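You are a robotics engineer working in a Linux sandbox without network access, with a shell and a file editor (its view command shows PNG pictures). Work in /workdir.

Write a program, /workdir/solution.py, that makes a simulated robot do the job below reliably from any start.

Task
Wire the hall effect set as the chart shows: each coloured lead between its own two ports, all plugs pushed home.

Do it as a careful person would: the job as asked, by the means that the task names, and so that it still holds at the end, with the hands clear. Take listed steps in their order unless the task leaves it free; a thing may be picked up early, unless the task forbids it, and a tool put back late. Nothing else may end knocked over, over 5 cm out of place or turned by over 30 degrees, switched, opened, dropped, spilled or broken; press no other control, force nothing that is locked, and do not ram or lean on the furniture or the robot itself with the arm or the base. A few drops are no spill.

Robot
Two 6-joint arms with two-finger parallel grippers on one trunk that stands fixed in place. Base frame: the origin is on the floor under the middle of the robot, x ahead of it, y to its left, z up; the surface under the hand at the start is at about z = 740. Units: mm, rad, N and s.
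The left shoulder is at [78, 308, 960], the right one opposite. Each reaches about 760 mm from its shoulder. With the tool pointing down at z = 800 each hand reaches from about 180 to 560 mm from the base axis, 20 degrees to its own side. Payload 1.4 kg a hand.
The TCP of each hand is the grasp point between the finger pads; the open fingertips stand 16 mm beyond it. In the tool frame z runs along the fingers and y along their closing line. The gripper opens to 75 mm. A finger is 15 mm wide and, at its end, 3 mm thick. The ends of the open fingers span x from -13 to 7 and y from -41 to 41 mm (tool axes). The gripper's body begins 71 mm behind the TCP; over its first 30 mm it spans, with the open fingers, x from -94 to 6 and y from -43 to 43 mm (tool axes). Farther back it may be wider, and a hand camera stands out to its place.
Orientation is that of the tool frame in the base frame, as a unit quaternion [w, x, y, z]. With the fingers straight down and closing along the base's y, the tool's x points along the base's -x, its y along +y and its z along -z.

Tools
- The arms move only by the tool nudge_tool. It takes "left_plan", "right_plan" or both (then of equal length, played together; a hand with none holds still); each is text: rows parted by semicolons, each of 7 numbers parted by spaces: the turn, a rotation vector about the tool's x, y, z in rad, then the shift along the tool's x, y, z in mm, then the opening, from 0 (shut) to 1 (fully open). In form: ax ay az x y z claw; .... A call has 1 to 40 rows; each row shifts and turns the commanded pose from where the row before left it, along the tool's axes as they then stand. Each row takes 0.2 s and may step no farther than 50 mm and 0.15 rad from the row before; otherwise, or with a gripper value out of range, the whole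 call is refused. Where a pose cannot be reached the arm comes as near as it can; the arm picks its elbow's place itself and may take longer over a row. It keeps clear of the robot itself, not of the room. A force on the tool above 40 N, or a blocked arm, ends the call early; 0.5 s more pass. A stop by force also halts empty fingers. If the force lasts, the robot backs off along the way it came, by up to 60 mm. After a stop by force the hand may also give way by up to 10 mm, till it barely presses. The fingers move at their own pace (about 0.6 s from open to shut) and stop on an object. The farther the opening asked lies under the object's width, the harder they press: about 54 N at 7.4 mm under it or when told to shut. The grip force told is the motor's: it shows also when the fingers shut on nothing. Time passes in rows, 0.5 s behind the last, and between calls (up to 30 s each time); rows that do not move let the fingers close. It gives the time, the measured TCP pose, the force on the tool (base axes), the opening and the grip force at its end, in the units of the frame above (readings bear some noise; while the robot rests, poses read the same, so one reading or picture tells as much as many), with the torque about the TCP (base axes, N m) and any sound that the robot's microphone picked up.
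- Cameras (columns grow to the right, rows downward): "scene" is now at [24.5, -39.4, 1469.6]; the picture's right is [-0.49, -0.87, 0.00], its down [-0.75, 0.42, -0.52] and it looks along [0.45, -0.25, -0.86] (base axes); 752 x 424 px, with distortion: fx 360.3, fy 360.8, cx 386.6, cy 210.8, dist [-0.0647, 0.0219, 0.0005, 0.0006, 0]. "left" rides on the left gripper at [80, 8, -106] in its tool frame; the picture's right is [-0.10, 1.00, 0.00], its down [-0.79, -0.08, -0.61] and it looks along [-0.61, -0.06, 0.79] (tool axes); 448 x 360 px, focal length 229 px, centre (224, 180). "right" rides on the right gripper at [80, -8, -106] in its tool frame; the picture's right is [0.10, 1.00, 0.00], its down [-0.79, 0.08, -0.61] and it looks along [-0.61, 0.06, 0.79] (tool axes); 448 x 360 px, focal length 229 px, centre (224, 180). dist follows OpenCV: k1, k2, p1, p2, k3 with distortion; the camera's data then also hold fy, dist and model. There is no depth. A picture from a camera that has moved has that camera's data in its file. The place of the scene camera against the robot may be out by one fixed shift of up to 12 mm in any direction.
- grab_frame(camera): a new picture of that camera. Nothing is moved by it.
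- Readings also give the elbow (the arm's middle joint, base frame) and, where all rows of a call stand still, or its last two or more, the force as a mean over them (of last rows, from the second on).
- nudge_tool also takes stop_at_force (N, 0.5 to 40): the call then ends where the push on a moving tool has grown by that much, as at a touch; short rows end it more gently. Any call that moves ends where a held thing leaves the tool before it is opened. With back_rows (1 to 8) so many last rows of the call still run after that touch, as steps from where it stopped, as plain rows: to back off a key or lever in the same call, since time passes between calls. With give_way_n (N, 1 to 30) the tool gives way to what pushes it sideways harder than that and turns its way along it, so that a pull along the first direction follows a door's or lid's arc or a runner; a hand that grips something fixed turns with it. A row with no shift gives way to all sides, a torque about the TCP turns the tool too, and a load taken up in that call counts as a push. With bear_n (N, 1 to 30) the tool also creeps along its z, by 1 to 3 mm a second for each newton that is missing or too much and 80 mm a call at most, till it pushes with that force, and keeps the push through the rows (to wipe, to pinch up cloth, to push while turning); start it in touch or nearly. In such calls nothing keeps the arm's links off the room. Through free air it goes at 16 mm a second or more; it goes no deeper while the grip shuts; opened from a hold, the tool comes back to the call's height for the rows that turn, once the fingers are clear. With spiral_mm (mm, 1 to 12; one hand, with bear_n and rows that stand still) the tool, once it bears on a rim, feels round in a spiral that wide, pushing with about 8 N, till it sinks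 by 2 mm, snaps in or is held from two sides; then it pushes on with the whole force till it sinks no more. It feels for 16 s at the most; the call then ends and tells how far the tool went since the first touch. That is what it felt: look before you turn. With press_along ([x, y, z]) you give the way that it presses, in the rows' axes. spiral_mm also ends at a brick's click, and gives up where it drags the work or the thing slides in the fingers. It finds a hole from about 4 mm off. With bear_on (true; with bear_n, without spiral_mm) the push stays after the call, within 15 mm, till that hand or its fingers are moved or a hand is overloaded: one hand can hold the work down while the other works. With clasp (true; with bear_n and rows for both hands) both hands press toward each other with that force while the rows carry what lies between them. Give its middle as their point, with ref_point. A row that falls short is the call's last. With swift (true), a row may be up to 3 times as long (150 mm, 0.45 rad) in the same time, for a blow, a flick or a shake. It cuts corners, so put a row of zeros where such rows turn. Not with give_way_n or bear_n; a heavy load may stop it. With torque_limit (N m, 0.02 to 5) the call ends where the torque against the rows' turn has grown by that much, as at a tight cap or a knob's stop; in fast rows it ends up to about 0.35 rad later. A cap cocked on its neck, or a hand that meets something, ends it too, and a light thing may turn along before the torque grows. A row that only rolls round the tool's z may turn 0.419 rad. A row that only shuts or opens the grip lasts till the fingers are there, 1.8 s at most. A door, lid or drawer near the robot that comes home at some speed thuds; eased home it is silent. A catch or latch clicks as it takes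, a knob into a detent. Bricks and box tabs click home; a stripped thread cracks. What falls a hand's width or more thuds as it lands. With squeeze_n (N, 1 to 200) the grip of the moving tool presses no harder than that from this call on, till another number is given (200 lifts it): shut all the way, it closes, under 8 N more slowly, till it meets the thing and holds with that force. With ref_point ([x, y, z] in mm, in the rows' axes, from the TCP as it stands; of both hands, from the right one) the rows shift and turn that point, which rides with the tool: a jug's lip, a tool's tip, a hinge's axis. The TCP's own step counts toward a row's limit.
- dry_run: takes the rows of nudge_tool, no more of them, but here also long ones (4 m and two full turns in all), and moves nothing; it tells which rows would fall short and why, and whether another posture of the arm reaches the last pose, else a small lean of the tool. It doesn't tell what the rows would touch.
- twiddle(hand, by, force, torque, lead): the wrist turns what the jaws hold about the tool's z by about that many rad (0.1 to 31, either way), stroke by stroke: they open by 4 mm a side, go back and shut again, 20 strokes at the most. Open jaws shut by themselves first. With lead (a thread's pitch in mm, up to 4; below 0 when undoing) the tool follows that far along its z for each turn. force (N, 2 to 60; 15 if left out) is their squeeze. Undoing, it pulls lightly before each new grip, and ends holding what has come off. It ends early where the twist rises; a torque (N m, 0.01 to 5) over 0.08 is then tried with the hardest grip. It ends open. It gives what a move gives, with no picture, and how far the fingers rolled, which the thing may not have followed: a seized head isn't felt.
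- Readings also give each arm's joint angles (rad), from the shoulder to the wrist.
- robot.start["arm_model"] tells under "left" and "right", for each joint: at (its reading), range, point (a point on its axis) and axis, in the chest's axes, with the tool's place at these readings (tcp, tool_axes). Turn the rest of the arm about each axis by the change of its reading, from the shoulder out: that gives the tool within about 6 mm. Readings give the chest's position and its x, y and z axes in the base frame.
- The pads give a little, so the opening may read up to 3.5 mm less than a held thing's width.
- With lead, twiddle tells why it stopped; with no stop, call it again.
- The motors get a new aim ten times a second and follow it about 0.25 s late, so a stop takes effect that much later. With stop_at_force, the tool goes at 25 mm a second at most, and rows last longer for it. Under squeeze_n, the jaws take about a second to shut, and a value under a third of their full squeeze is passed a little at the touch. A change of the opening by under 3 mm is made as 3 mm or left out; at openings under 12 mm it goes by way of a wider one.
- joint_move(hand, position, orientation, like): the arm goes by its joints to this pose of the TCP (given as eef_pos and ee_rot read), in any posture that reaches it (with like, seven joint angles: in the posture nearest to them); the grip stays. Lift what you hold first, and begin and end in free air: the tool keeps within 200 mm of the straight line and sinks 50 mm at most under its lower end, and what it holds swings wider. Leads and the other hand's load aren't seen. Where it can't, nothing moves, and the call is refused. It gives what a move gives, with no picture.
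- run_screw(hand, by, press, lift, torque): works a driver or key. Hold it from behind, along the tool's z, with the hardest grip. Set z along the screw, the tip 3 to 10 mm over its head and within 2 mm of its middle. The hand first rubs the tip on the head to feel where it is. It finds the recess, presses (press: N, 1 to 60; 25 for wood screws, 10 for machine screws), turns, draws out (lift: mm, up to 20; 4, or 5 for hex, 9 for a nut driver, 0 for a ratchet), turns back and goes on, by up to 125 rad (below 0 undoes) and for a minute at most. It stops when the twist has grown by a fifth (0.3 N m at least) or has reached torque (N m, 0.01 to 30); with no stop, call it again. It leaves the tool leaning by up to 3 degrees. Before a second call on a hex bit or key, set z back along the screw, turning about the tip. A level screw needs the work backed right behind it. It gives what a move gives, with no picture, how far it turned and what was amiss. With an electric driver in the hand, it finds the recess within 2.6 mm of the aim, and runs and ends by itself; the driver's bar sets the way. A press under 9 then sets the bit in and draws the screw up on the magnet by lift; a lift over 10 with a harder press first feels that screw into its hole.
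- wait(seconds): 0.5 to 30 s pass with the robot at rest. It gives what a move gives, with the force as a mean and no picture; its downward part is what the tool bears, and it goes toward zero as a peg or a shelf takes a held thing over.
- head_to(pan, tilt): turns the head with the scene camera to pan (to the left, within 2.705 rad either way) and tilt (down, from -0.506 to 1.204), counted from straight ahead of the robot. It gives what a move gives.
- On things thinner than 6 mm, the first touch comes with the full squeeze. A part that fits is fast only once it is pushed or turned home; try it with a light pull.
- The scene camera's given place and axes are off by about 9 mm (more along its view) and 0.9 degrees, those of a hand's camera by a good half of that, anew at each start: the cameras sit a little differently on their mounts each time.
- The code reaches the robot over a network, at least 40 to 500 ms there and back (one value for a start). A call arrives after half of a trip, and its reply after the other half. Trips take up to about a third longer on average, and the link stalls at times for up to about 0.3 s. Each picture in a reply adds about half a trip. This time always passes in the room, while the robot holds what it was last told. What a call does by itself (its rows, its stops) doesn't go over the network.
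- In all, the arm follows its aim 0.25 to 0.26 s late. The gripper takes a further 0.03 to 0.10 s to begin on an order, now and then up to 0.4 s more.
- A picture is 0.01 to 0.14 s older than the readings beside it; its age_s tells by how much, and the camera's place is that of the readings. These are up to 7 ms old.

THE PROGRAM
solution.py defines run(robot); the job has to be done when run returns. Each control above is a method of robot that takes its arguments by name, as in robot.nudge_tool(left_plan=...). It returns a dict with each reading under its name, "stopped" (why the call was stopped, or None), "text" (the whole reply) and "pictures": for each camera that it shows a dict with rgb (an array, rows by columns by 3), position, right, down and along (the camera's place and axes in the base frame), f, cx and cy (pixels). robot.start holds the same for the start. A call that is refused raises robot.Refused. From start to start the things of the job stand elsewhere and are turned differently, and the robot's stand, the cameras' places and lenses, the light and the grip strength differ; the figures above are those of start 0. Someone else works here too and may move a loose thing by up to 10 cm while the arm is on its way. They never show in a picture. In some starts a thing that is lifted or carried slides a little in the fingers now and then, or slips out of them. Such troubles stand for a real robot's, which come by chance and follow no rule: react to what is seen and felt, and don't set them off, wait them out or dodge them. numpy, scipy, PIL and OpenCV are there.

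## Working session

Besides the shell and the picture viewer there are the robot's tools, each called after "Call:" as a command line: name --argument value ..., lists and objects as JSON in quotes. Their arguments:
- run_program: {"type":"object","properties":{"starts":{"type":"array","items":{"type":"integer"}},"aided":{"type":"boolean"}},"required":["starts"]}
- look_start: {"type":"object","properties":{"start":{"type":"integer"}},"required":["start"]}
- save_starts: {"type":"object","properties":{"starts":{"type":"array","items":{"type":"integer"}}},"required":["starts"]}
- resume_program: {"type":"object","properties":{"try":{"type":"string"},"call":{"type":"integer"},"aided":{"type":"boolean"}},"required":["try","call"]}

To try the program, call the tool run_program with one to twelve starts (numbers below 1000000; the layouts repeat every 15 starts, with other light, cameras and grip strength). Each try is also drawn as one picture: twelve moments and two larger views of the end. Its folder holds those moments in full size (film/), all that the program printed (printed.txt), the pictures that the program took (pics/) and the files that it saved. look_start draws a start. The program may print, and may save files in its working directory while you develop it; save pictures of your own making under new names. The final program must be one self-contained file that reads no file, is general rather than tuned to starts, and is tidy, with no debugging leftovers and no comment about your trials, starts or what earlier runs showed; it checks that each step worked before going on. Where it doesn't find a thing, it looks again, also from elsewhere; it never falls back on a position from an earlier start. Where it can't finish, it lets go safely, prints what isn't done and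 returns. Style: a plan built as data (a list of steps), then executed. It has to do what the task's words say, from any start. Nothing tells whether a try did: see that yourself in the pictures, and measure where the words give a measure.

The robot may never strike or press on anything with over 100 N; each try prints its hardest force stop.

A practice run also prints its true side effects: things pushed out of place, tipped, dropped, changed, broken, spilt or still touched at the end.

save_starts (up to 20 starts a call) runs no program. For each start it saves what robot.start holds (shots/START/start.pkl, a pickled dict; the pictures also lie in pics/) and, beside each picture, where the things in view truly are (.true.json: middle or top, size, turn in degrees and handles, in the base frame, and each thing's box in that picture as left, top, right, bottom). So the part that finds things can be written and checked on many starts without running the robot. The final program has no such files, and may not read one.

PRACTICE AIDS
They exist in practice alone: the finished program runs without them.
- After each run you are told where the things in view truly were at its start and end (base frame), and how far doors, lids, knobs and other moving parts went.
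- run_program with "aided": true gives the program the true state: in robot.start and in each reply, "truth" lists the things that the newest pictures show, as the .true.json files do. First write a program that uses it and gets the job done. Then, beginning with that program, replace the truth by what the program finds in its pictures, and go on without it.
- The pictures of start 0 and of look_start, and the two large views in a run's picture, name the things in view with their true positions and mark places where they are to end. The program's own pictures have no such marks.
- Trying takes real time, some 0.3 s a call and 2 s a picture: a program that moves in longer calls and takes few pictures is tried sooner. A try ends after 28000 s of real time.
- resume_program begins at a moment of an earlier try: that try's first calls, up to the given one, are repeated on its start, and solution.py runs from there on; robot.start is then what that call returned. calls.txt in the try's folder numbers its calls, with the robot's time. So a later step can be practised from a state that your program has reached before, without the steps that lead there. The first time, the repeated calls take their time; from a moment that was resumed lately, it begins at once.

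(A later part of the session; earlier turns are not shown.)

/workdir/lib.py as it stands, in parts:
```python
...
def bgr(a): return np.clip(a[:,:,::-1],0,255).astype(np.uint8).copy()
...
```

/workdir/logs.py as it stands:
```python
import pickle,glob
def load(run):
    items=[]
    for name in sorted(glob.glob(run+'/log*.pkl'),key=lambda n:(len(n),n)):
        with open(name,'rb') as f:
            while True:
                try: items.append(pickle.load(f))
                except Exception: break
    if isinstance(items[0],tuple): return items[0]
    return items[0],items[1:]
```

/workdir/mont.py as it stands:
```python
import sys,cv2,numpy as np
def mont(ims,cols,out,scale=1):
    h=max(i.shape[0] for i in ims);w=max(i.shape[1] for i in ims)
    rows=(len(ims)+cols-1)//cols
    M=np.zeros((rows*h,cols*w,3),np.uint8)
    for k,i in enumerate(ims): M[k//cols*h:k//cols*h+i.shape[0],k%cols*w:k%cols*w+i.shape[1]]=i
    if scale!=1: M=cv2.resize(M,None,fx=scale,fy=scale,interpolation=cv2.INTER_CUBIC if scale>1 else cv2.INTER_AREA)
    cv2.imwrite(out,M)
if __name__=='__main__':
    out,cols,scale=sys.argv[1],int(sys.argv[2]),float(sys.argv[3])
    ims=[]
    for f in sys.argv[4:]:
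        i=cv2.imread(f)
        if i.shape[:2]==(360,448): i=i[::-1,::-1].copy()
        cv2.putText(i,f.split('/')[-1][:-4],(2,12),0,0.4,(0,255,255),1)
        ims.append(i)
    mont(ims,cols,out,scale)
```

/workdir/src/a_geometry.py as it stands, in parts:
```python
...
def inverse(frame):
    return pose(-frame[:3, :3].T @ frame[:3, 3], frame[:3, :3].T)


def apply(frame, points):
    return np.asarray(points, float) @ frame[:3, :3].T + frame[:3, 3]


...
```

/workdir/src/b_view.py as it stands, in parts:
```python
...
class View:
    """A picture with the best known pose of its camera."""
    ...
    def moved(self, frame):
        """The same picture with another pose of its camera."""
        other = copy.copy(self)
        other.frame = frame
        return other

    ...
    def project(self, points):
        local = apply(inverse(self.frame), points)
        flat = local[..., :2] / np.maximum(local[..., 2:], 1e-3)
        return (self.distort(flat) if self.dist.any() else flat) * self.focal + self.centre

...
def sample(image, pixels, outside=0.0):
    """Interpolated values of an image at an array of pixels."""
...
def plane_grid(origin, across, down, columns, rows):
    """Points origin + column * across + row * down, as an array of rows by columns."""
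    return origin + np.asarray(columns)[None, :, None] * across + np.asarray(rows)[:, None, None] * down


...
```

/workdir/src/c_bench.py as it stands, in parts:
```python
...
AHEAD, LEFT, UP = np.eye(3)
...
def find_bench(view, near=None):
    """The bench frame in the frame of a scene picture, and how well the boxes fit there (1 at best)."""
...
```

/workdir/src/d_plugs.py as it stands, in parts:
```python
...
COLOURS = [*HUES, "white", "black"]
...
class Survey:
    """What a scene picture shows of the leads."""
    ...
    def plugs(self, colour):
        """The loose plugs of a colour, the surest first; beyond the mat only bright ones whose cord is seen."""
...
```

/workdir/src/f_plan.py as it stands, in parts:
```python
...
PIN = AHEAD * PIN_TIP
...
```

View /workdir/runs/035_start101/film.png

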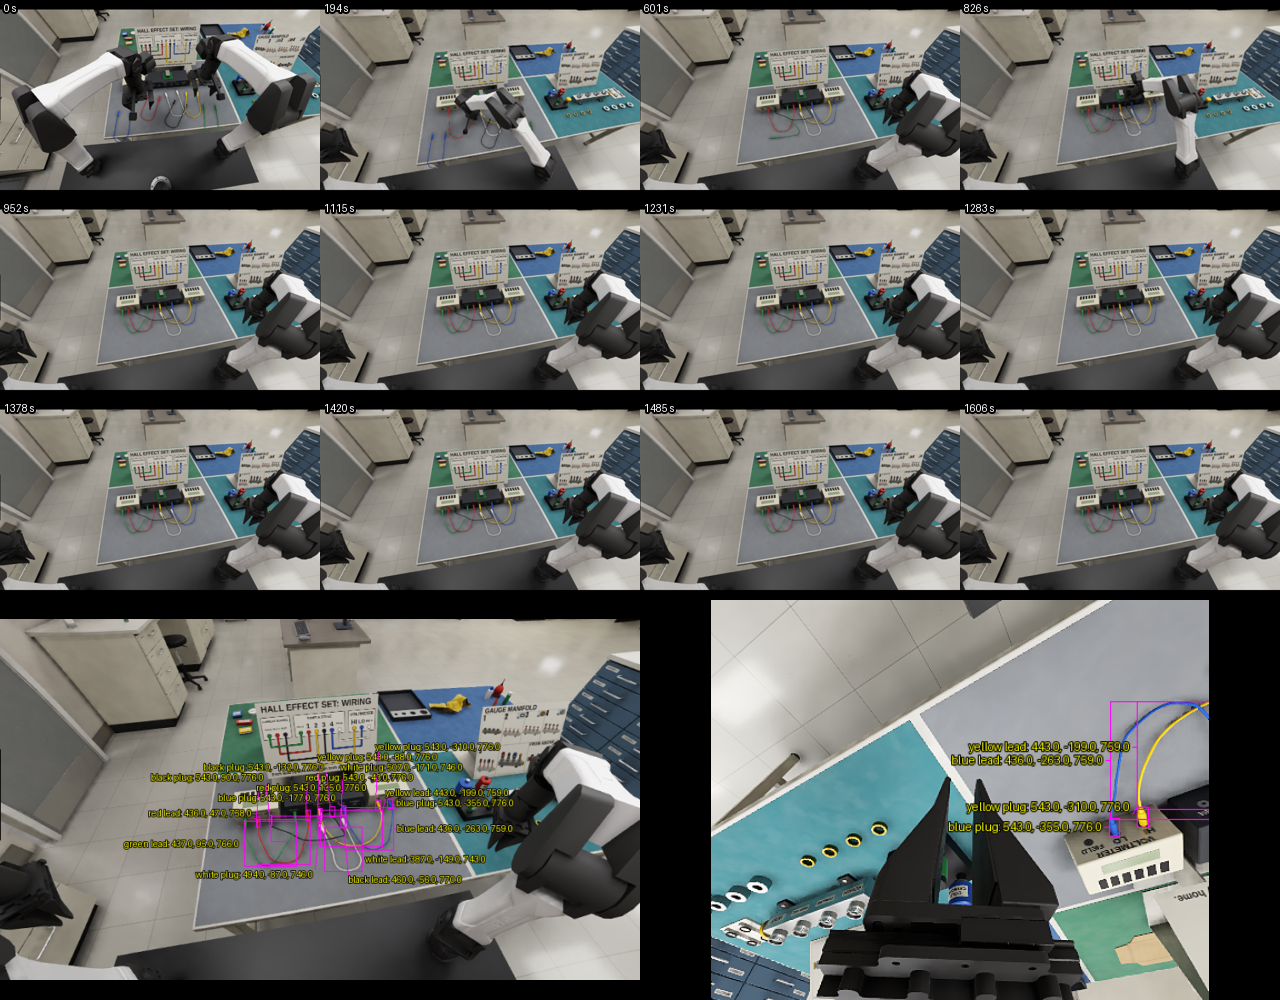

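```bash
cd /workdir; cat lib.py; echo ----; cat sc.py; echo ----; cat ts.py; echo ---; cat tp.py; echo; ls runs/035_start101/pics/*scene.png | tr '\n' ' '; cat runs/035_start101/pics/053_scene.json; sed -n 50,60p runs/035_start101/calls.txt | cut -c1-200
```

```text
import glob,pickle,json,sys,os
for _f in sorted(glob.glob('/workdir/src/*.py')): exec(compile(open(_f).read(),_f,'exec'))
from mont import mont
np.set_printoptions(suppress=True,linewidth=200,precision=2)
def bgr(a): return np.clip(a[:,:,::-1],0,255).astype(np.uint8).copy()
from logs import load
----
# sc.py RUN lo hi [cols] : scene pictures (cropped to the bench) between two calls
from lib import *
st,LOG=load(sys.argv[1]); lo,hi=int(sys.argv[2]),int(sys.argv[3]); cols=int(sys.argv[4]) if len(sys.argv)>4 else 2
ims=[];bench=None;last=None
for l in LOG:
    if l['kind']=='pic' and l['cam']=='scene':
        v=View(l['pic'])
        if bench is None: bench,_=find_bench(v)
        if not lo<=l['call']<=hi: continue
        if last is not None and l['call']-last<4: last=l['call']; continue
        last=l['call']
        p=v.project(apply(bench,grid([-340,30],[-430,430],[0,60])))
        x0,y0=np.maximum(p.min(0),0).astype(int); x1,y1=p.max(0).astype(int)
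        im=cv2.resize(bgr(v.rgb[y0:y1,x0:x1]),(760,int(760*(y1-y0)/(min(x1,752)-x0))),interpolation=cv2.INTER_CUBIC)
        cv2.putText(im,str(l['call']),(2,14),0,.5,(0,255,255),1); ims.append(im)
mont(ims[:8],cols,'v/a.png'); print(len(ims))
----
from lib import *
ims=[]
for r in sys.argv[1:]:
    st,L=pickle.load(open(f'runs/{r}/log.pkl','rb'))
    l=[l for l in L if l['kind']=='pic' and l['cam']=='scene'][0]
    v=View(l['pic']); B,s=find_bench(v); v=v.moved(inverse(B)@v.frame)
    S=table_shares(v,15); area=v.project(plane_grid(np.array([60,600,5.5]),-LEFT,-AHEAD,np.arange(0,1200.,1.3),np.arange(0,400.,1.3)))
    im=np.nan_to_num(np.stack([S['blue']+S['white']+S['black']*.7,S['green']+S['white']+S['yellow'],S['red']+S['white']+S['yellow']+S['black']*.7],-1),nan=.15)
    ims+=[bgr(sample(v.rgb,area)),(sample(im.astype(np.float32),area).clip(0,1)*255).astype(np.uint8)]
mont(ims,2,'v/a.png')
---
from lib import *
import time
for r in sys.argv[1:]:
    st,L=pickle.load(open(f'runs/{r}/log.pkl','rb')); ims=[]
    for l in L:
        if l['kind']!='pic': continue
        T=[t for t in l['truth'] if t['name'].endswith('plug')]
        if l['cam']=='scene':
            v=View(l['pic']); B,s=find_bench(v); v=v.moved(inverse(B)@v.frame); print(read_chart(v))
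            t=time.time(); S=table_shares(v,15); area=plane_grid(np.array([60,600,5.5]),-LEFT,-AHEAD,np.arange(1200.),np.arange(400.))
            for c in COLOURS: print([(p,round(p.score,2)) for p in find_plugs(v,S[c],c,area)])
            print(time.time()-t)
        else:
            v=View(l['pic'],l['frame']); B=l['bench']; S=table_shares(v,61,hand_mask(v.moved(l['mount']),l['width'])); out=[]
            for t in T:
                h=math.radians(t['yaw']+90); p=apply(inverse(B),np.array(t['centre'])-3*heading(h)); p[2]=5.5; c=t['name'].split()[0]
                if np.linalg.norm(p-v.frame[:3,3])>230 or not v.sees(v.project(p),25) or np.isnan(sample(S[c],v.project(p))): continue
                P=find_plugs(v,S[c],c,plane_grid(p+[45,45,0],-LEFT,-AHEAD,np.arange(90.),np.arange(90.)),3)
                out.append((c,)+((tuple((P[0].position-p)[:2].round(1).tolist()),round(math.degrees(wrap(P[0].yaw-h))),round(P[0].score,2)) if P else ()))
            print(l['cam'][0],out)
        im=np.nan_to_num(np.stack([S['blue']+S['white']+S['black']*.7,S['green']+S['white']+S['yellow'],S['red']+S['white']+S['yellow']+S['black']*.7],-1),nan=.15)
        if l['cam']!='scene': ims+=[bgr(v.rgb),(im.clip(0,1)*255).astype(np.uint8)]
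    mont(ims[:16],4,'v/a.png')

runs/035_start101/pics/000_scene.png runs/035_start101/pics/005_scene.png runs/035_start101/pics/053_scene.png runs/035_start101/pics/054_scene.png runs/035_start101/pics/086_scene.png runs/035_start101/pics/114_scene.png runs/035_start101/pics/141_scene.png runs/035_start101/pics/167_scene.png runs/035_start101/pics/196_scene.png runs/035_start101/pics/224_scene.png runs/035_start101/pics/251_scene.png runs/035_start101/pics/277_scene.png runs/035_start101/pics/301_scene.png runs/035_start101/pics/330_scene.png runs/035_start101/pics/362_scene.png runs/035_start101/pics/391_scene.png runs/035_start101/pics/415_scene.png runs/035_start101/pics/421_scene.png runs/035_start101/pics/427_scene.png runs/035_start101/pics/433_scene.png runs/035_start101/pics/439_scene.png runs/035_start101/pics/445_scene.png runs/035_start101/pics/451_scene.png runs/035_start101/pics/457_scene.png runs/035_start101/pics/463_scene.png runs/035_start101/pics/469_scene.png runs/035_start101/pics/475_scene.png runs/035_start101/pics/481_scene.png runs/035_start101/pics/487_scene.png runs/035_start101/pics/493_scene.png runs/035_start101/pics/531_scene.png runs/035_start101/pics/542_scene.png runs/035_start101/pics/553_scene.png runs/035_start101/pics/559_scene.png runs/035_start101/pics/567_scene.png runs/035_start101/pics/573_scene.png runs/035_start101/pics/579_scene.png runs/035_start101/pics/585_scene.png runs/035_start101/pics/598_scene.png runs/035_start101/pics/606_scene.png runs/035_start101/pics/612_scene.png runs/035_start101/pics/620_scene.png runs/035_start101/pics/628_scene.png runs/035_start101/pics/634_scene.png runs/035_start101/pics/682_scene.png runs/035_start101/pics/688_scene.png runs/035_start101/pics/694_scene.png runs/035_start101/pics/700_scene.png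 runs/035_start101/pics/713_scene.png runs/035_start101/pics/719_scene.png runs/035_start101/pics/725_scene.png runs/035_start101/pics/733_scene.png runs/035_start101/pics/739_scene.png runs/035_start101/pics/745_scene.png runs/035_start101/pics/751_scene.png runs/035_start101/pics/762_scene.png runs/035_start101/pics/768_scene.png runs/035_start101/pics/774_scene.png runs/035_start101/pics/819_scene.png runs/035_start101/pics/825_scene.png runs/035_start101/pics/831_scene.png runs/035_start101/pics/837_scene.png runs/035_start101/pics/843_scene.png runs/035_start101/pics/849_scene.png runs/035_start101/pics/855_scene.png runs/035_start101/pics/861_scene.png runs/035_start101/pics/867_scene.png runs/035_start101/pics/878_scene.png runs/035_start101/pics/889_scene.png runs/035_start101/pics/900_scene.png runs/035_start101/pics/906_scene.png runs/035_start101/pics/912_scene.png {"position": [41.9, -16.6, 1478.9], "right": [-0.1861, -0.9825, 0.0], "down": [-0.7815, 0.1481, -0.6061], "along": [0.5955, -0.1128, -0.7954], "f": 282.8, "cx": 386.6, "cy": 210.8, "fy": 283.1, "dist": [-0.0647, 0.0219, 0.0005, 0.0006, 0], "model": "radial", "age_s": 0.034}50 69.6 s nudge_tool
51 70.7 s nudge_tool
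52 72.1 s nudge_tool
53 73.9 s nudge_tool
54 74.2 s dry_run
55 77.8 s nudge_tool
56 78.1 s grab_frame
57 80.7 s nudge_tool
58 82.1 s nudge_tool
59 83.4 s nudge_tool
60 84.8 s nudge_tool
```

```bash
cd /workdir; cat > pv.py <<'E'
# pv.py 035_101:53 ... [colour] : plan views of saved scene pictures with the plugs found
from lib import *
from PIL import Image
def picture(run,n,cam='scene'):
    r,s=run.split('_'); p=f'runs/{r}_start{s}/pics/{int(n):03d}_{cam}'
    d=json.load(open(p+'.json')); d['rgb']=np.array(Image.open(p+'.png').convert('RGB')); return d
def scene(run,n):
    v=View(picture(run,n)); B,s=find_bench(v); return v.moved(inverse(B)@v.frame),B
def plan(v,k=1.5,x0=70,x1=-370,y0=470):
    area=plane_grid(np.array([x0,y0,5.5]),-LEFT,-AHEAD,np.arange(0,2*y0,1/k),np.arange(0,x0-x1,1/k))
    to=lambda p:(int((y0-p[1])*k),int((x0-p[0])*k))
    return v.project(area),to
if __name__=='__main__':
    ims=[]; cols=[a for a in sys.argv[1:] if ':' not in a] or COLOURS
    for a in sys.argv[1:]:
        if ':' not in a: continue
        run,n=a.split(':'); v,B=scene(run,n); S=Survey(v); px,to=plan(v,1.0)
        im=bgr(sample(v.rgb,px)); sh=(np.nan_to_num(sample(S.shares[cols[0]],px),nan=.15).clip(0,1)*255).astype(np.uint8); sh=np.dstack([sh]*3).copy()
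        for c in cols:
            P=S.plugs(c); print(a,c,[(p,round(p.score,2)) for p in P])
            for p in P: cv2.arrowedLine(sh,to(p.position),to(apply(p.frame,PIN)),(0,0,255),1)
        ims+=[im,sh]
    mont(ims,2,'v/a.png')
E
python3 pv.py 035_101:53 035_101:415 white
```

```text
035_101:53 white [(white plug at -319, -207, turned 85, 0.77), (white plug at -320, -252, turned -94, 0.74), (white plug at 68, -409, turned 4, 0.73), (white plug at -318, -293, turned 86, 0.73), (white plug at -319, -168, turned -84, 0.7), (white plug at -320, -98, turned 85, 0.7), (white plug at -60, -412, turned 13, 0.69), (white plug at 13, -410, turned 12, 0.67)]
035_101:415 white [(white plug at 71, -408, turned 3, 0.84), (white plug at -54, -411, turned 13, 0.7), (white plug at -321, -138, turned 96, 0.68), (white plug at 13, -409, turned 11, 0.68), (white plug at -320, -85, turned 86, 0.67), (white plug at -319, -198, turned -85, 0.66), (white plug at -318, -296, turned 87, 0.66), (white plug at -319, -340, turned -89, 0.66)]
```

View /workdir/v/a.png

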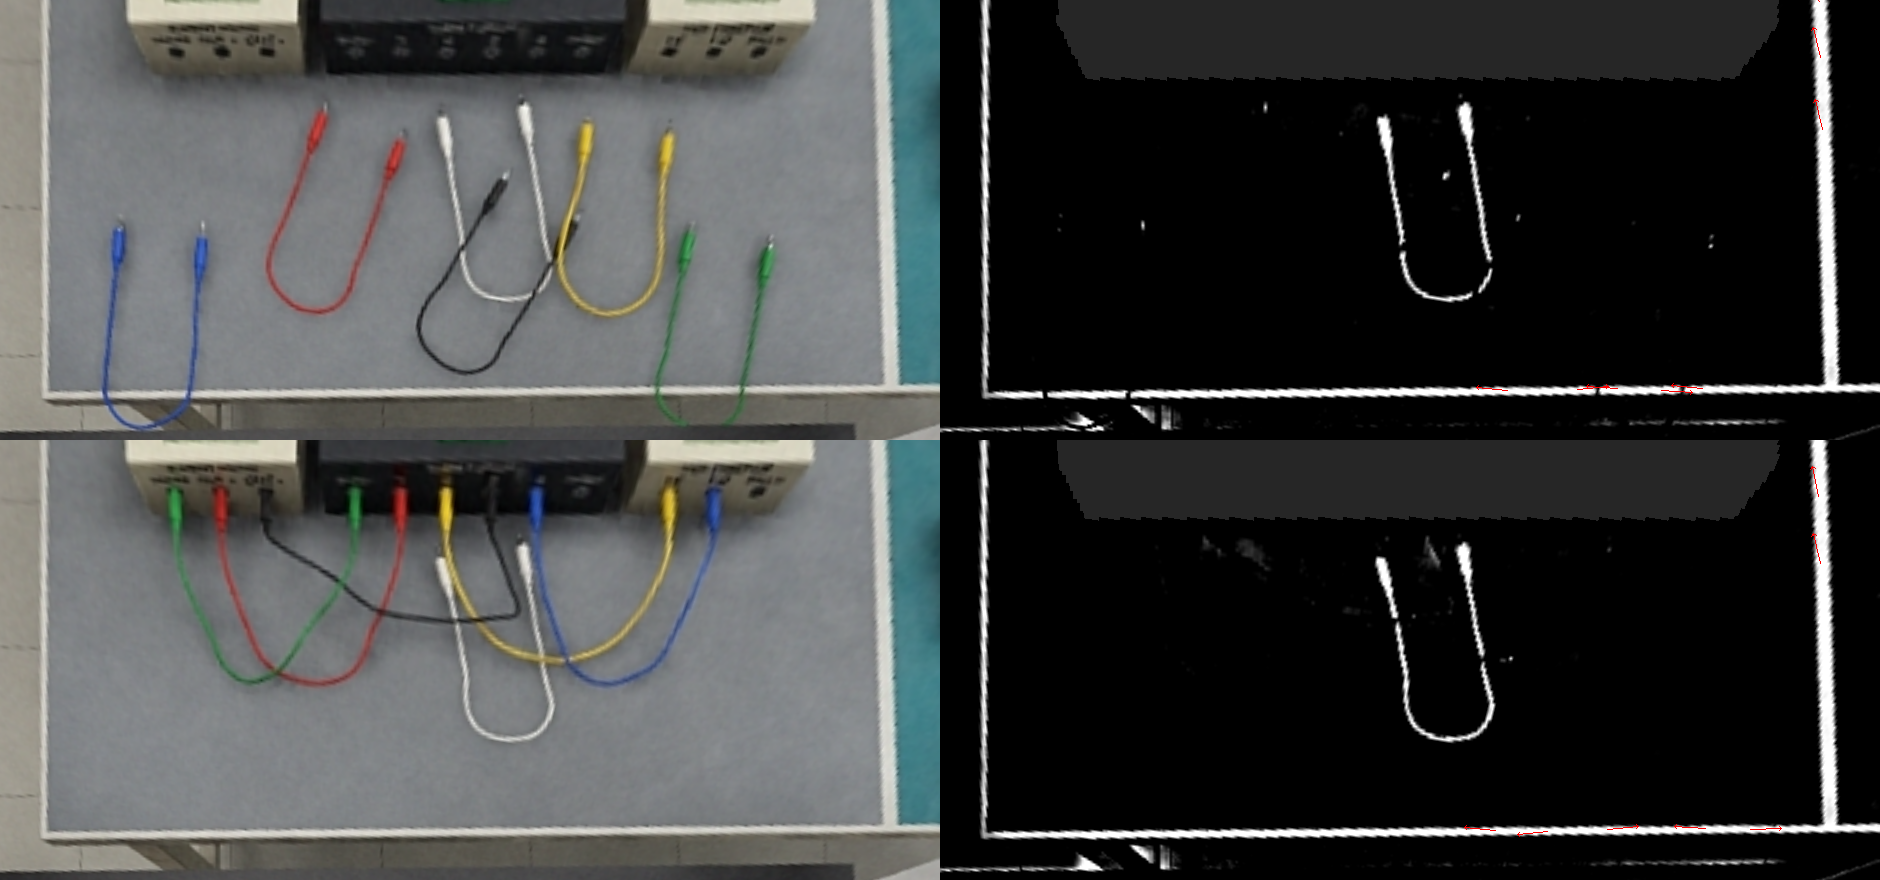

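```bash
cd /workdir; cat > pl.py <<'E'
# pl.py 035_105 lo hi [cols] [every]: plan views of all scene pictures between two calls
from pv import *
import re
run=sys.argv[1]; lo,hi=int(sys.argv[2]),int(sys.argv[3]); cols=int(sys.argv[4]) if len(sys.argv)>4 else 3
every=int(sys.argv[5]) if len(sys.argv)>5 else 1
r,s=run.split('_'); ns=sorted(int(os.path.basename(p).split('_')[0]) for p in glob.glob(f'runs/{r}_start{s}/pics/*_scene.png'))
ns=[n for i,n in enumerate(ns) if lo<=n<=hi and (i==0 or n-ns[i-1]>3)][::every]; print(ns)
ims=[]
for n in ns[:15]:
    v,B=scene(run,n); px,to=plan(v,0.8,60,-330,390); im=bgr(sample(v.rgb,px)); cv2.putText(im,str(n),(2,14),0,.5,(0,255,255),1); ims.append(im)
mont(ims,cols,'v/a.png')
E
python3 pl.py 035_105 40 430
```

```text
[51, 87, 117, 150, 176, 205, 240, 274, 298, 314, 320, 326, 332, 338, 344, 350, 356, 362, 369, 391, 402, 421, 427]
```

View /workdir/v/a.png

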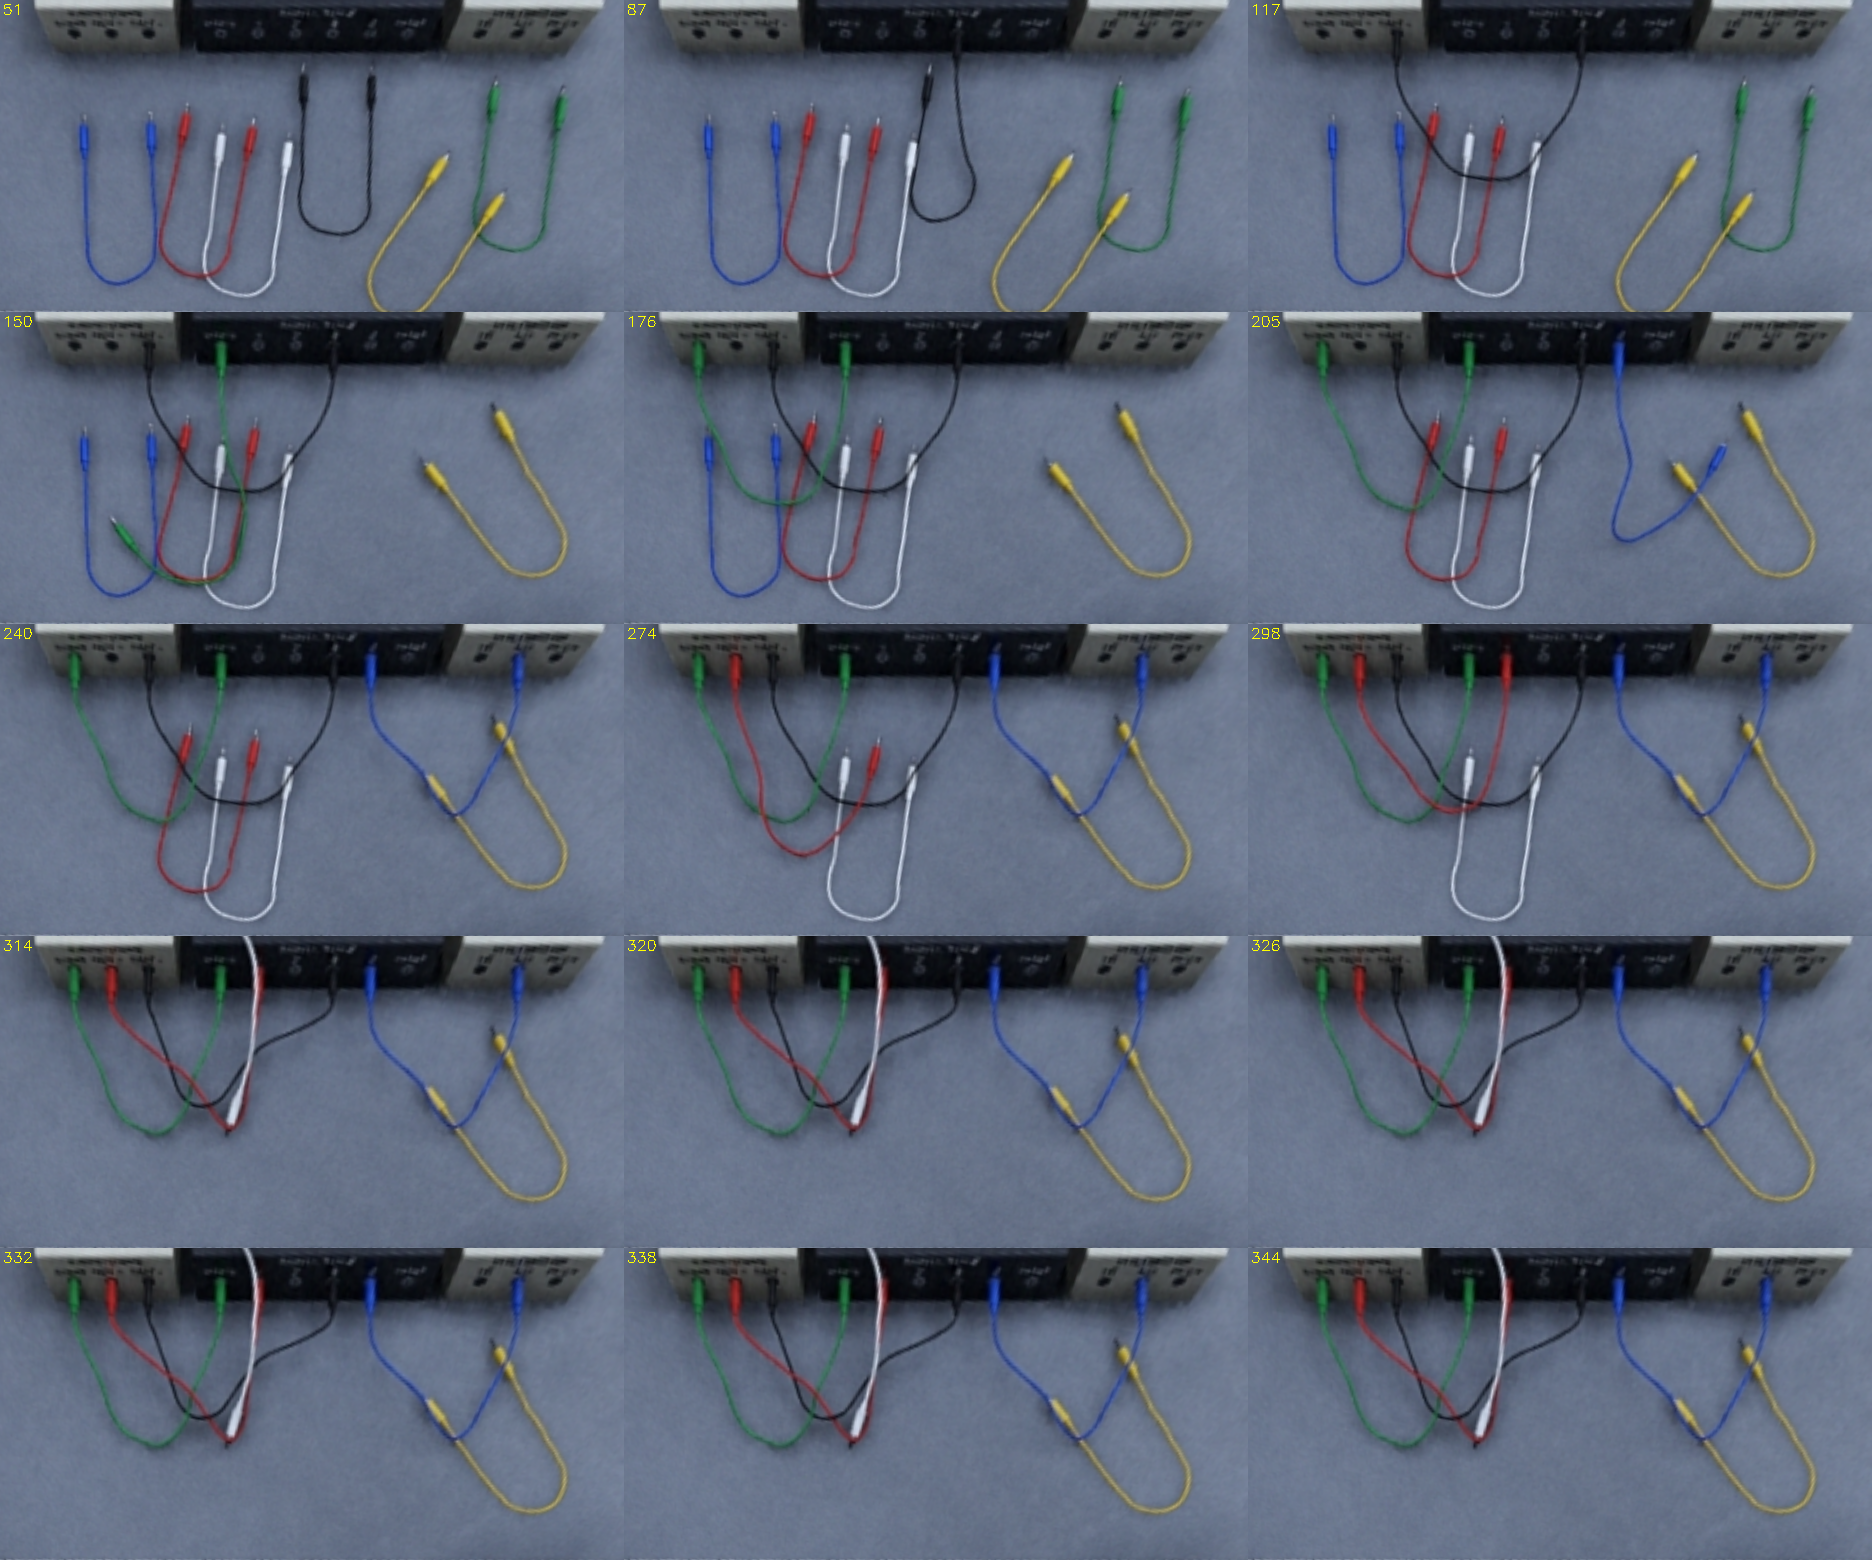

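```bash
cd /workdir; sed -n 295,325p runs/035_start105/calls.txt | cut -c1-160; ls runs/035_start105/pics | grep png | sed -n 48,70p | tr '\n' ' '; ls runs/035_start105/film; cat mont.py; python3 - <<'E'
from pv import *
ims=[]
for f in sorted(glob.glob('runs/035_start105/pics/*.png')):
    n=int(os.path.basename(f).split('_')[0])
    if 298<=n<=324:
        im=cv2.imread(f)
        if 'scene' in f: im=cv2.resize(im[60:360,190:563],(448,360))
        else: im=cv2.rotate(im,cv2.ROTATE_180)
        im=cv2.resize(im,None,fx=1.4,fy=1.4); cv2.putText(im,os.path.basename(f),(2,14),0,.5,(0,255,255),1); ims.append(im)
mont(ims[:6],3,'v/a.png')
E
```

```text
295 444.5 s grab_frame
296 448.8 s nudge_tool
297 448.9 s grab_frame
298 449.6 s dry_run
299 452.0 s dry_run
300 456.0 s nudge_tool
301 456.0 s grab_frame
302 460.2 s nudge_tool
303 460.3 s grab_frame
304 460.9 s dry_run
305 461.1 s dry_run
306 466.2 s nudge_tool
307 466.3 s grab_frame
308 470.7 s nudge_tool
309 470.7 s grab_frame
310 471.3 s dry_run
311 473.5 s dry_run
312 477.5 s nudge_tool
313 477.5 s grab_frame
314 481.7 s nudge_tool
315 481.8 s grab_frame
316 482.4 s dry_run
317 482.5 s dry_run
318 486.5 s nudge_tool
319 486.6 s grab_frame
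320 490.7 s nudge_tool
321 490.8 s grab_frame
322 491.4 s dry_run
323 491.5 s dry_run
324 495.7 s nudge_tool
325 495.8 s grab_frame
1133_scene.png 1137_left.png 1154_left.png 1157_left.png 1161_left.png 1164_left.png 1168_right.png 1171_right.png 1175_right.png 1178_right.png 117_scene.png 121_right.png 136_right.png 150_scene.png 153_left.png 162_left.png 176_scene.png 180_right.png 192_right.png 205_scene.png 208_right.png 219_right.png 226_right.png 00_0s.png
01_215s.png
02_471s.png
03_778s.png
04_950s.png
05_1160s.png
06_1321s.png
07_1455s.png
08_1598s.png
09_1640s.png
10_1695s.png
11_1821s.png
import sys,cv2,numpy as np
def mont(ims,cols,out,scale=1):
    h=max(i.shape[0] for i in ims);w=max(i.shape[1] for i in ims)
    rows=(len(ims)+cols-1)//cols
    M=np.zeros((rows*h,cols*w,3),np.uint8)
    for k,i in enumerate(ims): M[k//cols*h:k//cols*h+i.shape[0],k%cols*w:k%cols*w+i.shape[1]]=i
    if scale!=1: M=cv2.resize(M,None,fx=scale,fy=scale,interpolation=cv2.INTER_CUBIC if scale>1 else cv2.INTER_AREA)
    cv2.imwrite(out,M)
if __name__=='__main__':
    out,cols,scale=sys.argv[1],int(sys.argv[2]),float(sys.argv[3])
    ims=[]
    for f in sys.argv[4:]:
        i=cv2.imread(f)
        if i.shape[:2]==(360,448): i=i[::-1,::-1].copy()
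        cv2.putText(i,f.split('/')[-1][:-4],(2,12),0,0.4,(0,255,255),1)
        ims.append(i)
    mont(ims,cols,out,scale)
```

View /workdir/v/a.png

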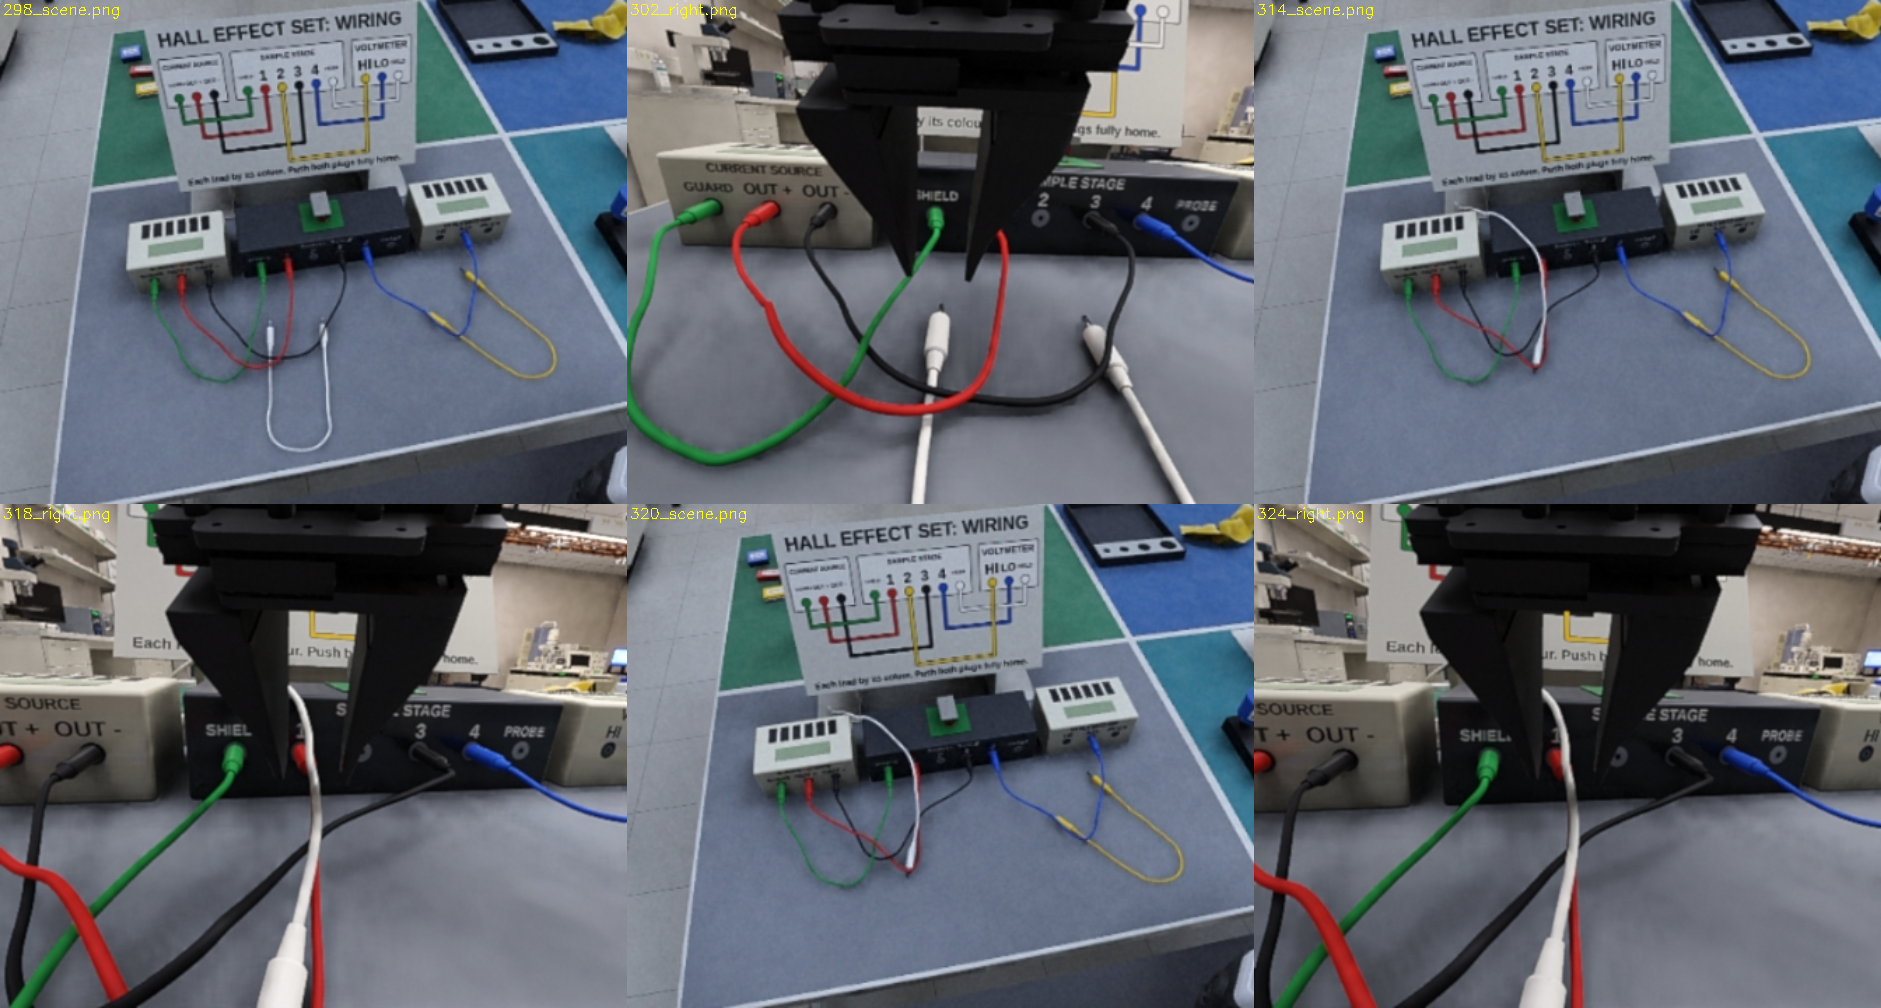

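```bash
cd /workdir; cat dev/harness.py; echo ------; cat dev/m1.py; echo -----; cat logs.py; echo -----; cat hand.py; echo ----; cat b.sh br.sh replay.py; echo ---; cat sm2.sh; sed -n 276,296p runs/035_start105/calls.txt | tr '\n' ';'
```

```text
import pickle, time, sys
np.set_printoptions(suppress=True, linewidth=200, precision=2)
LOG = []
FILES = [open('log.pkl', 'wb')]
def flush(keep=0):
    while len(LOG) > keep:
        if FILES[-1].tell() > 25e6: FILES[-1].close(); FILES.append(open(f'log{len(FILES)}.pkl', 'wb'))
        pickle.dump(LOG.pop(0), FILES[-1])
    FILES[-1].flush()
HOME = {}
def watch(spy):
    job = JOBS[-1] if JOBS else None
    if not (job and job.bench is not None and spy.truth): return
    for t in spy.truth:
        if not t['name'].endswith(' plug'): continue
        p = apply(inverse(job.bench), t['centre'])
        for port in job.filled:
            colour = next(c for c in COLOURS if port in job.chart[c])
            if t['name'].startswith(colour) and abs(p[1] - PORTS[port, 1]) < 22 and abs(p[2] - 35) < 12 and p[0] > -50:
                if HOME.get(port) != t['centre'][0]:
                    if port in HOME or t['centre'][0] % 50 != 43: print(f'    MOVED #{spy.calls} {colour} {PORT_NAMES[port]} {HOME.get(port)} -> {t["centre"]}')
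                    HOME[port] = t['centre'][0]
JOBS = []
_init = Job.__init__
def init(self, robot): _init(self, robot); JOBS.append(self)
Job.__init__ = init
def note(kind, **kw): flush(6); LOG.append(dict(kind=kind, **kw))
class Spy:
    def __init__(self, robot):
        self.robot, self.start, self.Refused = robot, robot.start, robot.Refused; self.time = 0; self.calls = 0; self.job = None; self.truth = robot.start.get('truth'); pickle.dump(robot.start, FILES[0])
    def __getattr__(self, name):
        def call(**kw):
            r = getattr(self.robot, name)(**kw); self.calls += 1
            self.time = r.get('time', self.time); self.truth = r.get('truth', self.truth)
            if name == 'grab_frame': self.pic = r['pictures'][kw['camera']]; note('pic', cam=kw['camera'], pic=self.pic, truth=r.get('truth'), call=self.calls, time=self.time)
            else: note('call', name=name, kw=kw, call=self.calls, time=self.time, reply={k: v for k, v in r.items() if k != 'pictures'})
            watch(self)
            for line in r.get('text', '').splitlines():
                if line.startswith('heard') and 'snap' not in line: print('   ', self.calls, line)
            if r.get('stopped') and 'blocked' not in r['stopped']: print('   ', self.calls, r['stopped'][:100])
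            return r
        return call
_look = Arm.look
def look(self, *a, **k):
    before = self.tool; e0 = self.calibration.errors.copy(); d0 = self.calibration.doubt.copy()
    v, h = _look(self, *a, **k)
    LOG[-1].update(q=self.q.copy(), c=self.command.copy(), width=self.width, frame=v.frame, tool=self.tool, before=before, mount=self.mount, bench=self.bench, bench0=self.calibration.bench, sockets=self.sockets, errors=self.calibration.errors.copy(), e0=e0, d0=d0, args=(a, k))
    return v, h
Arm.look = look
_follow = Arm.follow
def follow(self, path, rest=1, **guard):
    q0, c0, j0, lag = self.q.copy(), self.command.copy(), self.joints, {w: l.copy() for w, l in self.lag.items()}
    n = self.robot.calls
    _follow(self, path, rest, **guard)
    if self.robot.calls > n + 2: print(f'    astray #{n + 1} {self.side} now', difference(self.chain.forward(self.joints), self.chain.forward(path[-1]))[:3].round(0))
    note('move', side=self.side, q0=q0, c0=c0, j0=j0, lag=lag, path=np.array(path), q=self.q.copy(), c=self.command.copy(), joints=self.joints, rest=rest, time=self.reply['time'],
         err=difference(self.chain.forward(self.joints), self.chain.forward(path[-1])))
Arm.follow = follow
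def save(robot): flush()
def truth_of(job):
    a = job.arm; T = [t for t in (job.robot.truth or []) if t['name'] == job.grip.piece.colour + ' plug']
    if not T: return None
    tcp = a.chain.forward(a.q)[:3, 3]; t = min(T, key=lambda t: np.linalg.norm(np.array(t['centre']) - tcp))
    return t['centre'], t['yaw'], t.get('tilt')
def traced(name):
    f = getattr(Job, name)
    def g(self, *a, **k):
        d = a[0]
        if isinstance(d, Grip): d = f'{d.arm.side} {d.piece} tilt {d.tilt} back {d.backward} cost {d.cost:.1f}' + f' lead {d.piece.lead:.0f} plug {d.piece.plug().position[:2].round()}' * bool(d.piece.lead)
        elif isinstance(d, list): d = d[0][:3, 3]
        print(f'[{self.robot.time:.0f} #{self.robot.calls}] {name} {d}'); note('step', name=name, arg=str(d), call=self.robot.calls, time=self.robot.time)
        r = f(self, *a, **k)
        if name == 'pick' and (self.grip.risk > 2 or self.grip.piece.lead): print(f'    held risk {self.grip.risk:.1f} width {self.arm.width}')
        return r
    setattr(Job, name, g)
for _n in ('pick', 'lift_out', 'set_down', 'draw_out', 'insert', 'reseat', 'press_again', 'clear', 'start_over'): traced(_n)
FIT = []
_fit = fit_held_plug
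def fit_held_plug(view, ground, colour, held):
    r = _fit(view, ground, colour, held); FIT[:] = r; return r
_measure = Job.look_at_plug
def look_at_plug(self, taken, least):
    r = _measure(self, taken, least); d = inverse(taken) @ FIT[0]
    for l in LOG[-1:]:
        if l['kind'] == 'pic': l.update(held0=taken.copy(), held=self.held.copy(), colour=self.grip.piece.colour, true=truth_of(self), fit=FIT[1])
    LOOK[:] = [f'#{self.robot.calls} fit {FIT[1]:.2f} pitch {math.degrees(math.asin(d[2, 0])):.0f} pin {(apply(d, PIN) - PIN).round(1)} sock {len(self.arm.sockets)}']
    if not (r and roll_for(self.arm, self.held, 5 if self.arm.outward > 0 else 6)): print('    look', *LOOK, truth_of(self) or '', self.arm.width)
    return r
Job.look_at_plug = look_at_plug
SEQ, LOOK, TOUCH = [], [], []
_shove = Job.shove
def shove(self, port, roll, force, wiggle=None):
    TOUCH[:] = self.pin_in(port), truth_of(self)
    d = _shove(self, port, roll, force, wiggle)
    if force == 3 and d >= 11: print('    nothing met', PORT_NAMES[port], d)
    SEQ.append(f"{force}{'W' if wiggle == WIDE_WIGGLE else ''}:{d:.1f}" + '!' * bool(self.arm.has_heard('snap')) + (f"({(truth_of(self)[0][0] - 18) % 50 - 25:.0f})" if truth_of(self) else ''))
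    return d
Job.shove = shove
_sinks = Job.sinks_in
def sinks_in(self, port, roll, met):
    t0, tr0 = TOUCH; SEQ[:] = SEQ[-1:]
    r = _sinks(self, port, roll, met)
    note('push', port=port, side=self.arm.side, roll=roll, touch=t0, true0=tr0, seq=list(SEQ), ok=r, true1=truth_of(self), colour=self.grip.piece.colour, held=self.held.copy(), call=self.robot.calls)
    print('    try', PORT_NAMES[port], *LOOK, 'roll', abs(roll), 'touch', t0.round(1), tr0 or '', *SEQ, 'IN' if r else 'miss'); SEQ.clear()
    return r
Job.sinks_in = sinks_in
_home = Job.push_home
def push_home(self, port, roll):
    r = _home(self, port, roll); print('    home', *SEQ, *['UNSEATED'] * (not r)); note('home', seq=list(SEQ), port=port, colour=self.grip.piece.colour); SEQ.clear()
    return r
Job.push_home = push_home
_pull = Job.pull_out
def pull_out(self, port, roll, forces):
    r = _pull(self, port, roll, forces); print('    pull', *SEQ, 'OUT' if r else 'STAYS', truth_of(self) or ''); SEQ.clear()
    return r
Job.pull_out = pull_out
_report = Job.report
def report(self):
    _report(self); self.robot.job = self
    for v, _ in itertools.islice(self.scene_views(), 1): pass
Job.report = report
_gaps = Job.gaps
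def gaps(self, ports):
    r = _gaps(self, ports); print(f'    gaps #{self.robot.calls}', *[f'{PORT_NAMES[p]} {r[p]:.2f}' if p in r else f'{PORT_NAMES[p]} ?' for p in ports]); return r
Job.gaps = gaps
------
import traceback
_run = run
def run(robot):
    robot = Spy(robot)
    try:
        _run(robot)
        end = f'FILLED {len(robot.job.filled)} time {robot.time:.0f} calls {robot.calls}'
    except Exception as e:
        print(traceback.format_exc()); end = 'CRASH ' + repr(e)[:150]
    finally: save(robot)
    print(' ' * 2600)
    print(end)
-----
import pickle,glob
def load(run):
    items=[]
    for name in sorted(glob.glob(run+'/log*.pkl'),key=lambda n:(len(n),n)):
        with open(name,'rb') as f:
            while True:
                try: items.append(pickle.load(f))
                except Exception: break
    if isinstance(items[0],tuple): return items[0]
    return items[0],items[1:]
-----
import re,glob,sys
Y=(290, 245, 200, 112.5, 67.5, 22.5, -22.5, -67.5, -112.5, -200, -245, -290)
for pre in sys.argv[1:]:
  for run in sorted(glob.glob('runs/'+pre+'_*')):
    seq={};col=None
    for line in open(run+'/printed.txt'):
        m=re.match(r'\[.*\] (\w+) (.*)',line)
        if not m: continue
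        a,r=m.groups()
        if a=='pick':
            m=re.match(r'(\w+) (\w+) (\w+) at (-?\d+), (-?\d+), turned (-?\d+).*back (\w+)',r); col=m[2]
            seq.setdefault(col,[]).append(f"{m[1][0].upper()}{'c' if m[3]=='cord' else ''}{'b' if m[7]=='True' else ''}({m[5]},{m[6]}°)")
        elif a=='lift_out': seq[col].append('lift%.0f'%float(r.strip('[]').split()[1]))
        elif a=='insert' and len(seq[col])<14: seq[col].append('>%.0f'%Y[int(r)])
        elif a in('set_down','draw_out'): seq[col].append(a[:3]+re.search(r'at -?\d+, (-?\d+)',r)[1])
    print(run[5:])
    for c,s in seq.items(): print('   ',c[:5].ljust(6),' '.join(s)[:150])
----
#!/bin/bash
cd /workdir; cat src/*.py dev/harness.py dev/$1.py > solution.py; python3 -m py_compile solution.py && echo built
#!/bin/bash
# br.sh STATE EXPERIMENT
cd /workdir; cat src/*.py dev/harness.py states/$1.py dev/resume.py dev/$2.py > solution.py; python3 -m py_compile solution.py && echo built
# replay.py RUN(017_24) CALL [srcdir] : replays a logged try offline and writes the job's state at that call to states/RUN_CALL.py
import glob,pickle,sys,os,base64,zlib
from logs import load
run_name,upto=sys.argv[1],int(sys.argv[2])
src=sys.argv[3] if len(sys.argv)>3 else '/tmp/src_'+run_name.split('_')[0]
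for _f in sorted(glob.glob(src+'/*.py')): exec(compile(open(_f).read(),_f,'exec'))
st,LOG=load('runs/'+run_name.replace('_','_start'))
calls=[l for l in LOG if l['kind'] in('call','pic')]
class Done(BaseException): pass
class Fake:
    class Refused(Exception): pass
    start=st; n=0
    def __getattr__(self,name):
        def call(**kw):
            if self.n>=upto: raise Done()
            l=calls[self.n]
            if name!=l.get('name','grab_frame'):
                print('mismatch at',self.n+1,name,l.get('name')); raise self.Refused('x')
            self.n+=1
            if l['kind']=='pic': return dict(pictures={l['cam']:l['pic']},text='')
            return l['reply']
        return call
JOBS=[]
_init=Job.__init__
def init(self,robot): _init(self,robot); JOBS.append(self)
Job.__init__=init
try: run(Fake())
except Done: pass
job=JOBS[0]; job.robot=None; job.seen=None
for a in job.arms: a.robot=None
os.makedirs('states',exist_ok=True)
open(f'states/{run_name}_{upto}.py','w').write('STATE = '+repr(base64.b64encode(zlib.compress(pickle.dumps(job))).decode())+'\n')
print(job.filled, job.grip and job.grip.piece, job.grip and job.arm.side)
---
#!/bin/bash
# troubles only, short
for r in runs/$1_*; do echo "== ${r#runs/}: picks $(grep -c '] pick' $r/printed.txt) lifts $(grep -c '] lift_out' $r/printed.txt) draws $(grep -c '] draw_out' $r/printed.txt) tries $(grep -c '  try ' $r/printed.txt) in $(grep -c ' IN$' $r/printed.txt) close $(grep -c 'too close' $r/printed.txt) again $(grep -c press_again $r/printed.txt)"; grep -v -E '^\[.*(pick|lift_out|insert|set_down|draw_out|press_again)|^    try|^    held|^    home.*[0-9!b)] *$|^ *$|too close|^FILLED|^    gaps[^?]*$|stopped in row' $r/printed.txt | cut -c1-140 | tail -${2:-14}; done
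276 414.2 s joint_move;277 415.4 s nudge_tool;278 419.5 s nudge_tool;279 419.6 s grab_frame;280 420.2 s dry_run;281 420.3 s dry_run;282 424.7 s nudge_tool;283 424.8 s grab_frame;284 428.9 s nudge_tool;285 429.0 s grab_frame;286 429.6 s dry_run;287 429.7 s dry_run;288 434.1 s nudge_tool;289 434.2 s grab_frame;290 438.4 s nudge_tool;291 438.4 s grab_frame;292 439.1 s dry_run;293 439.2 s dry_run;294 444.4 s nudge_tool;295 444.5 s grab_frame;296 448.8 s nudge_tool;
```

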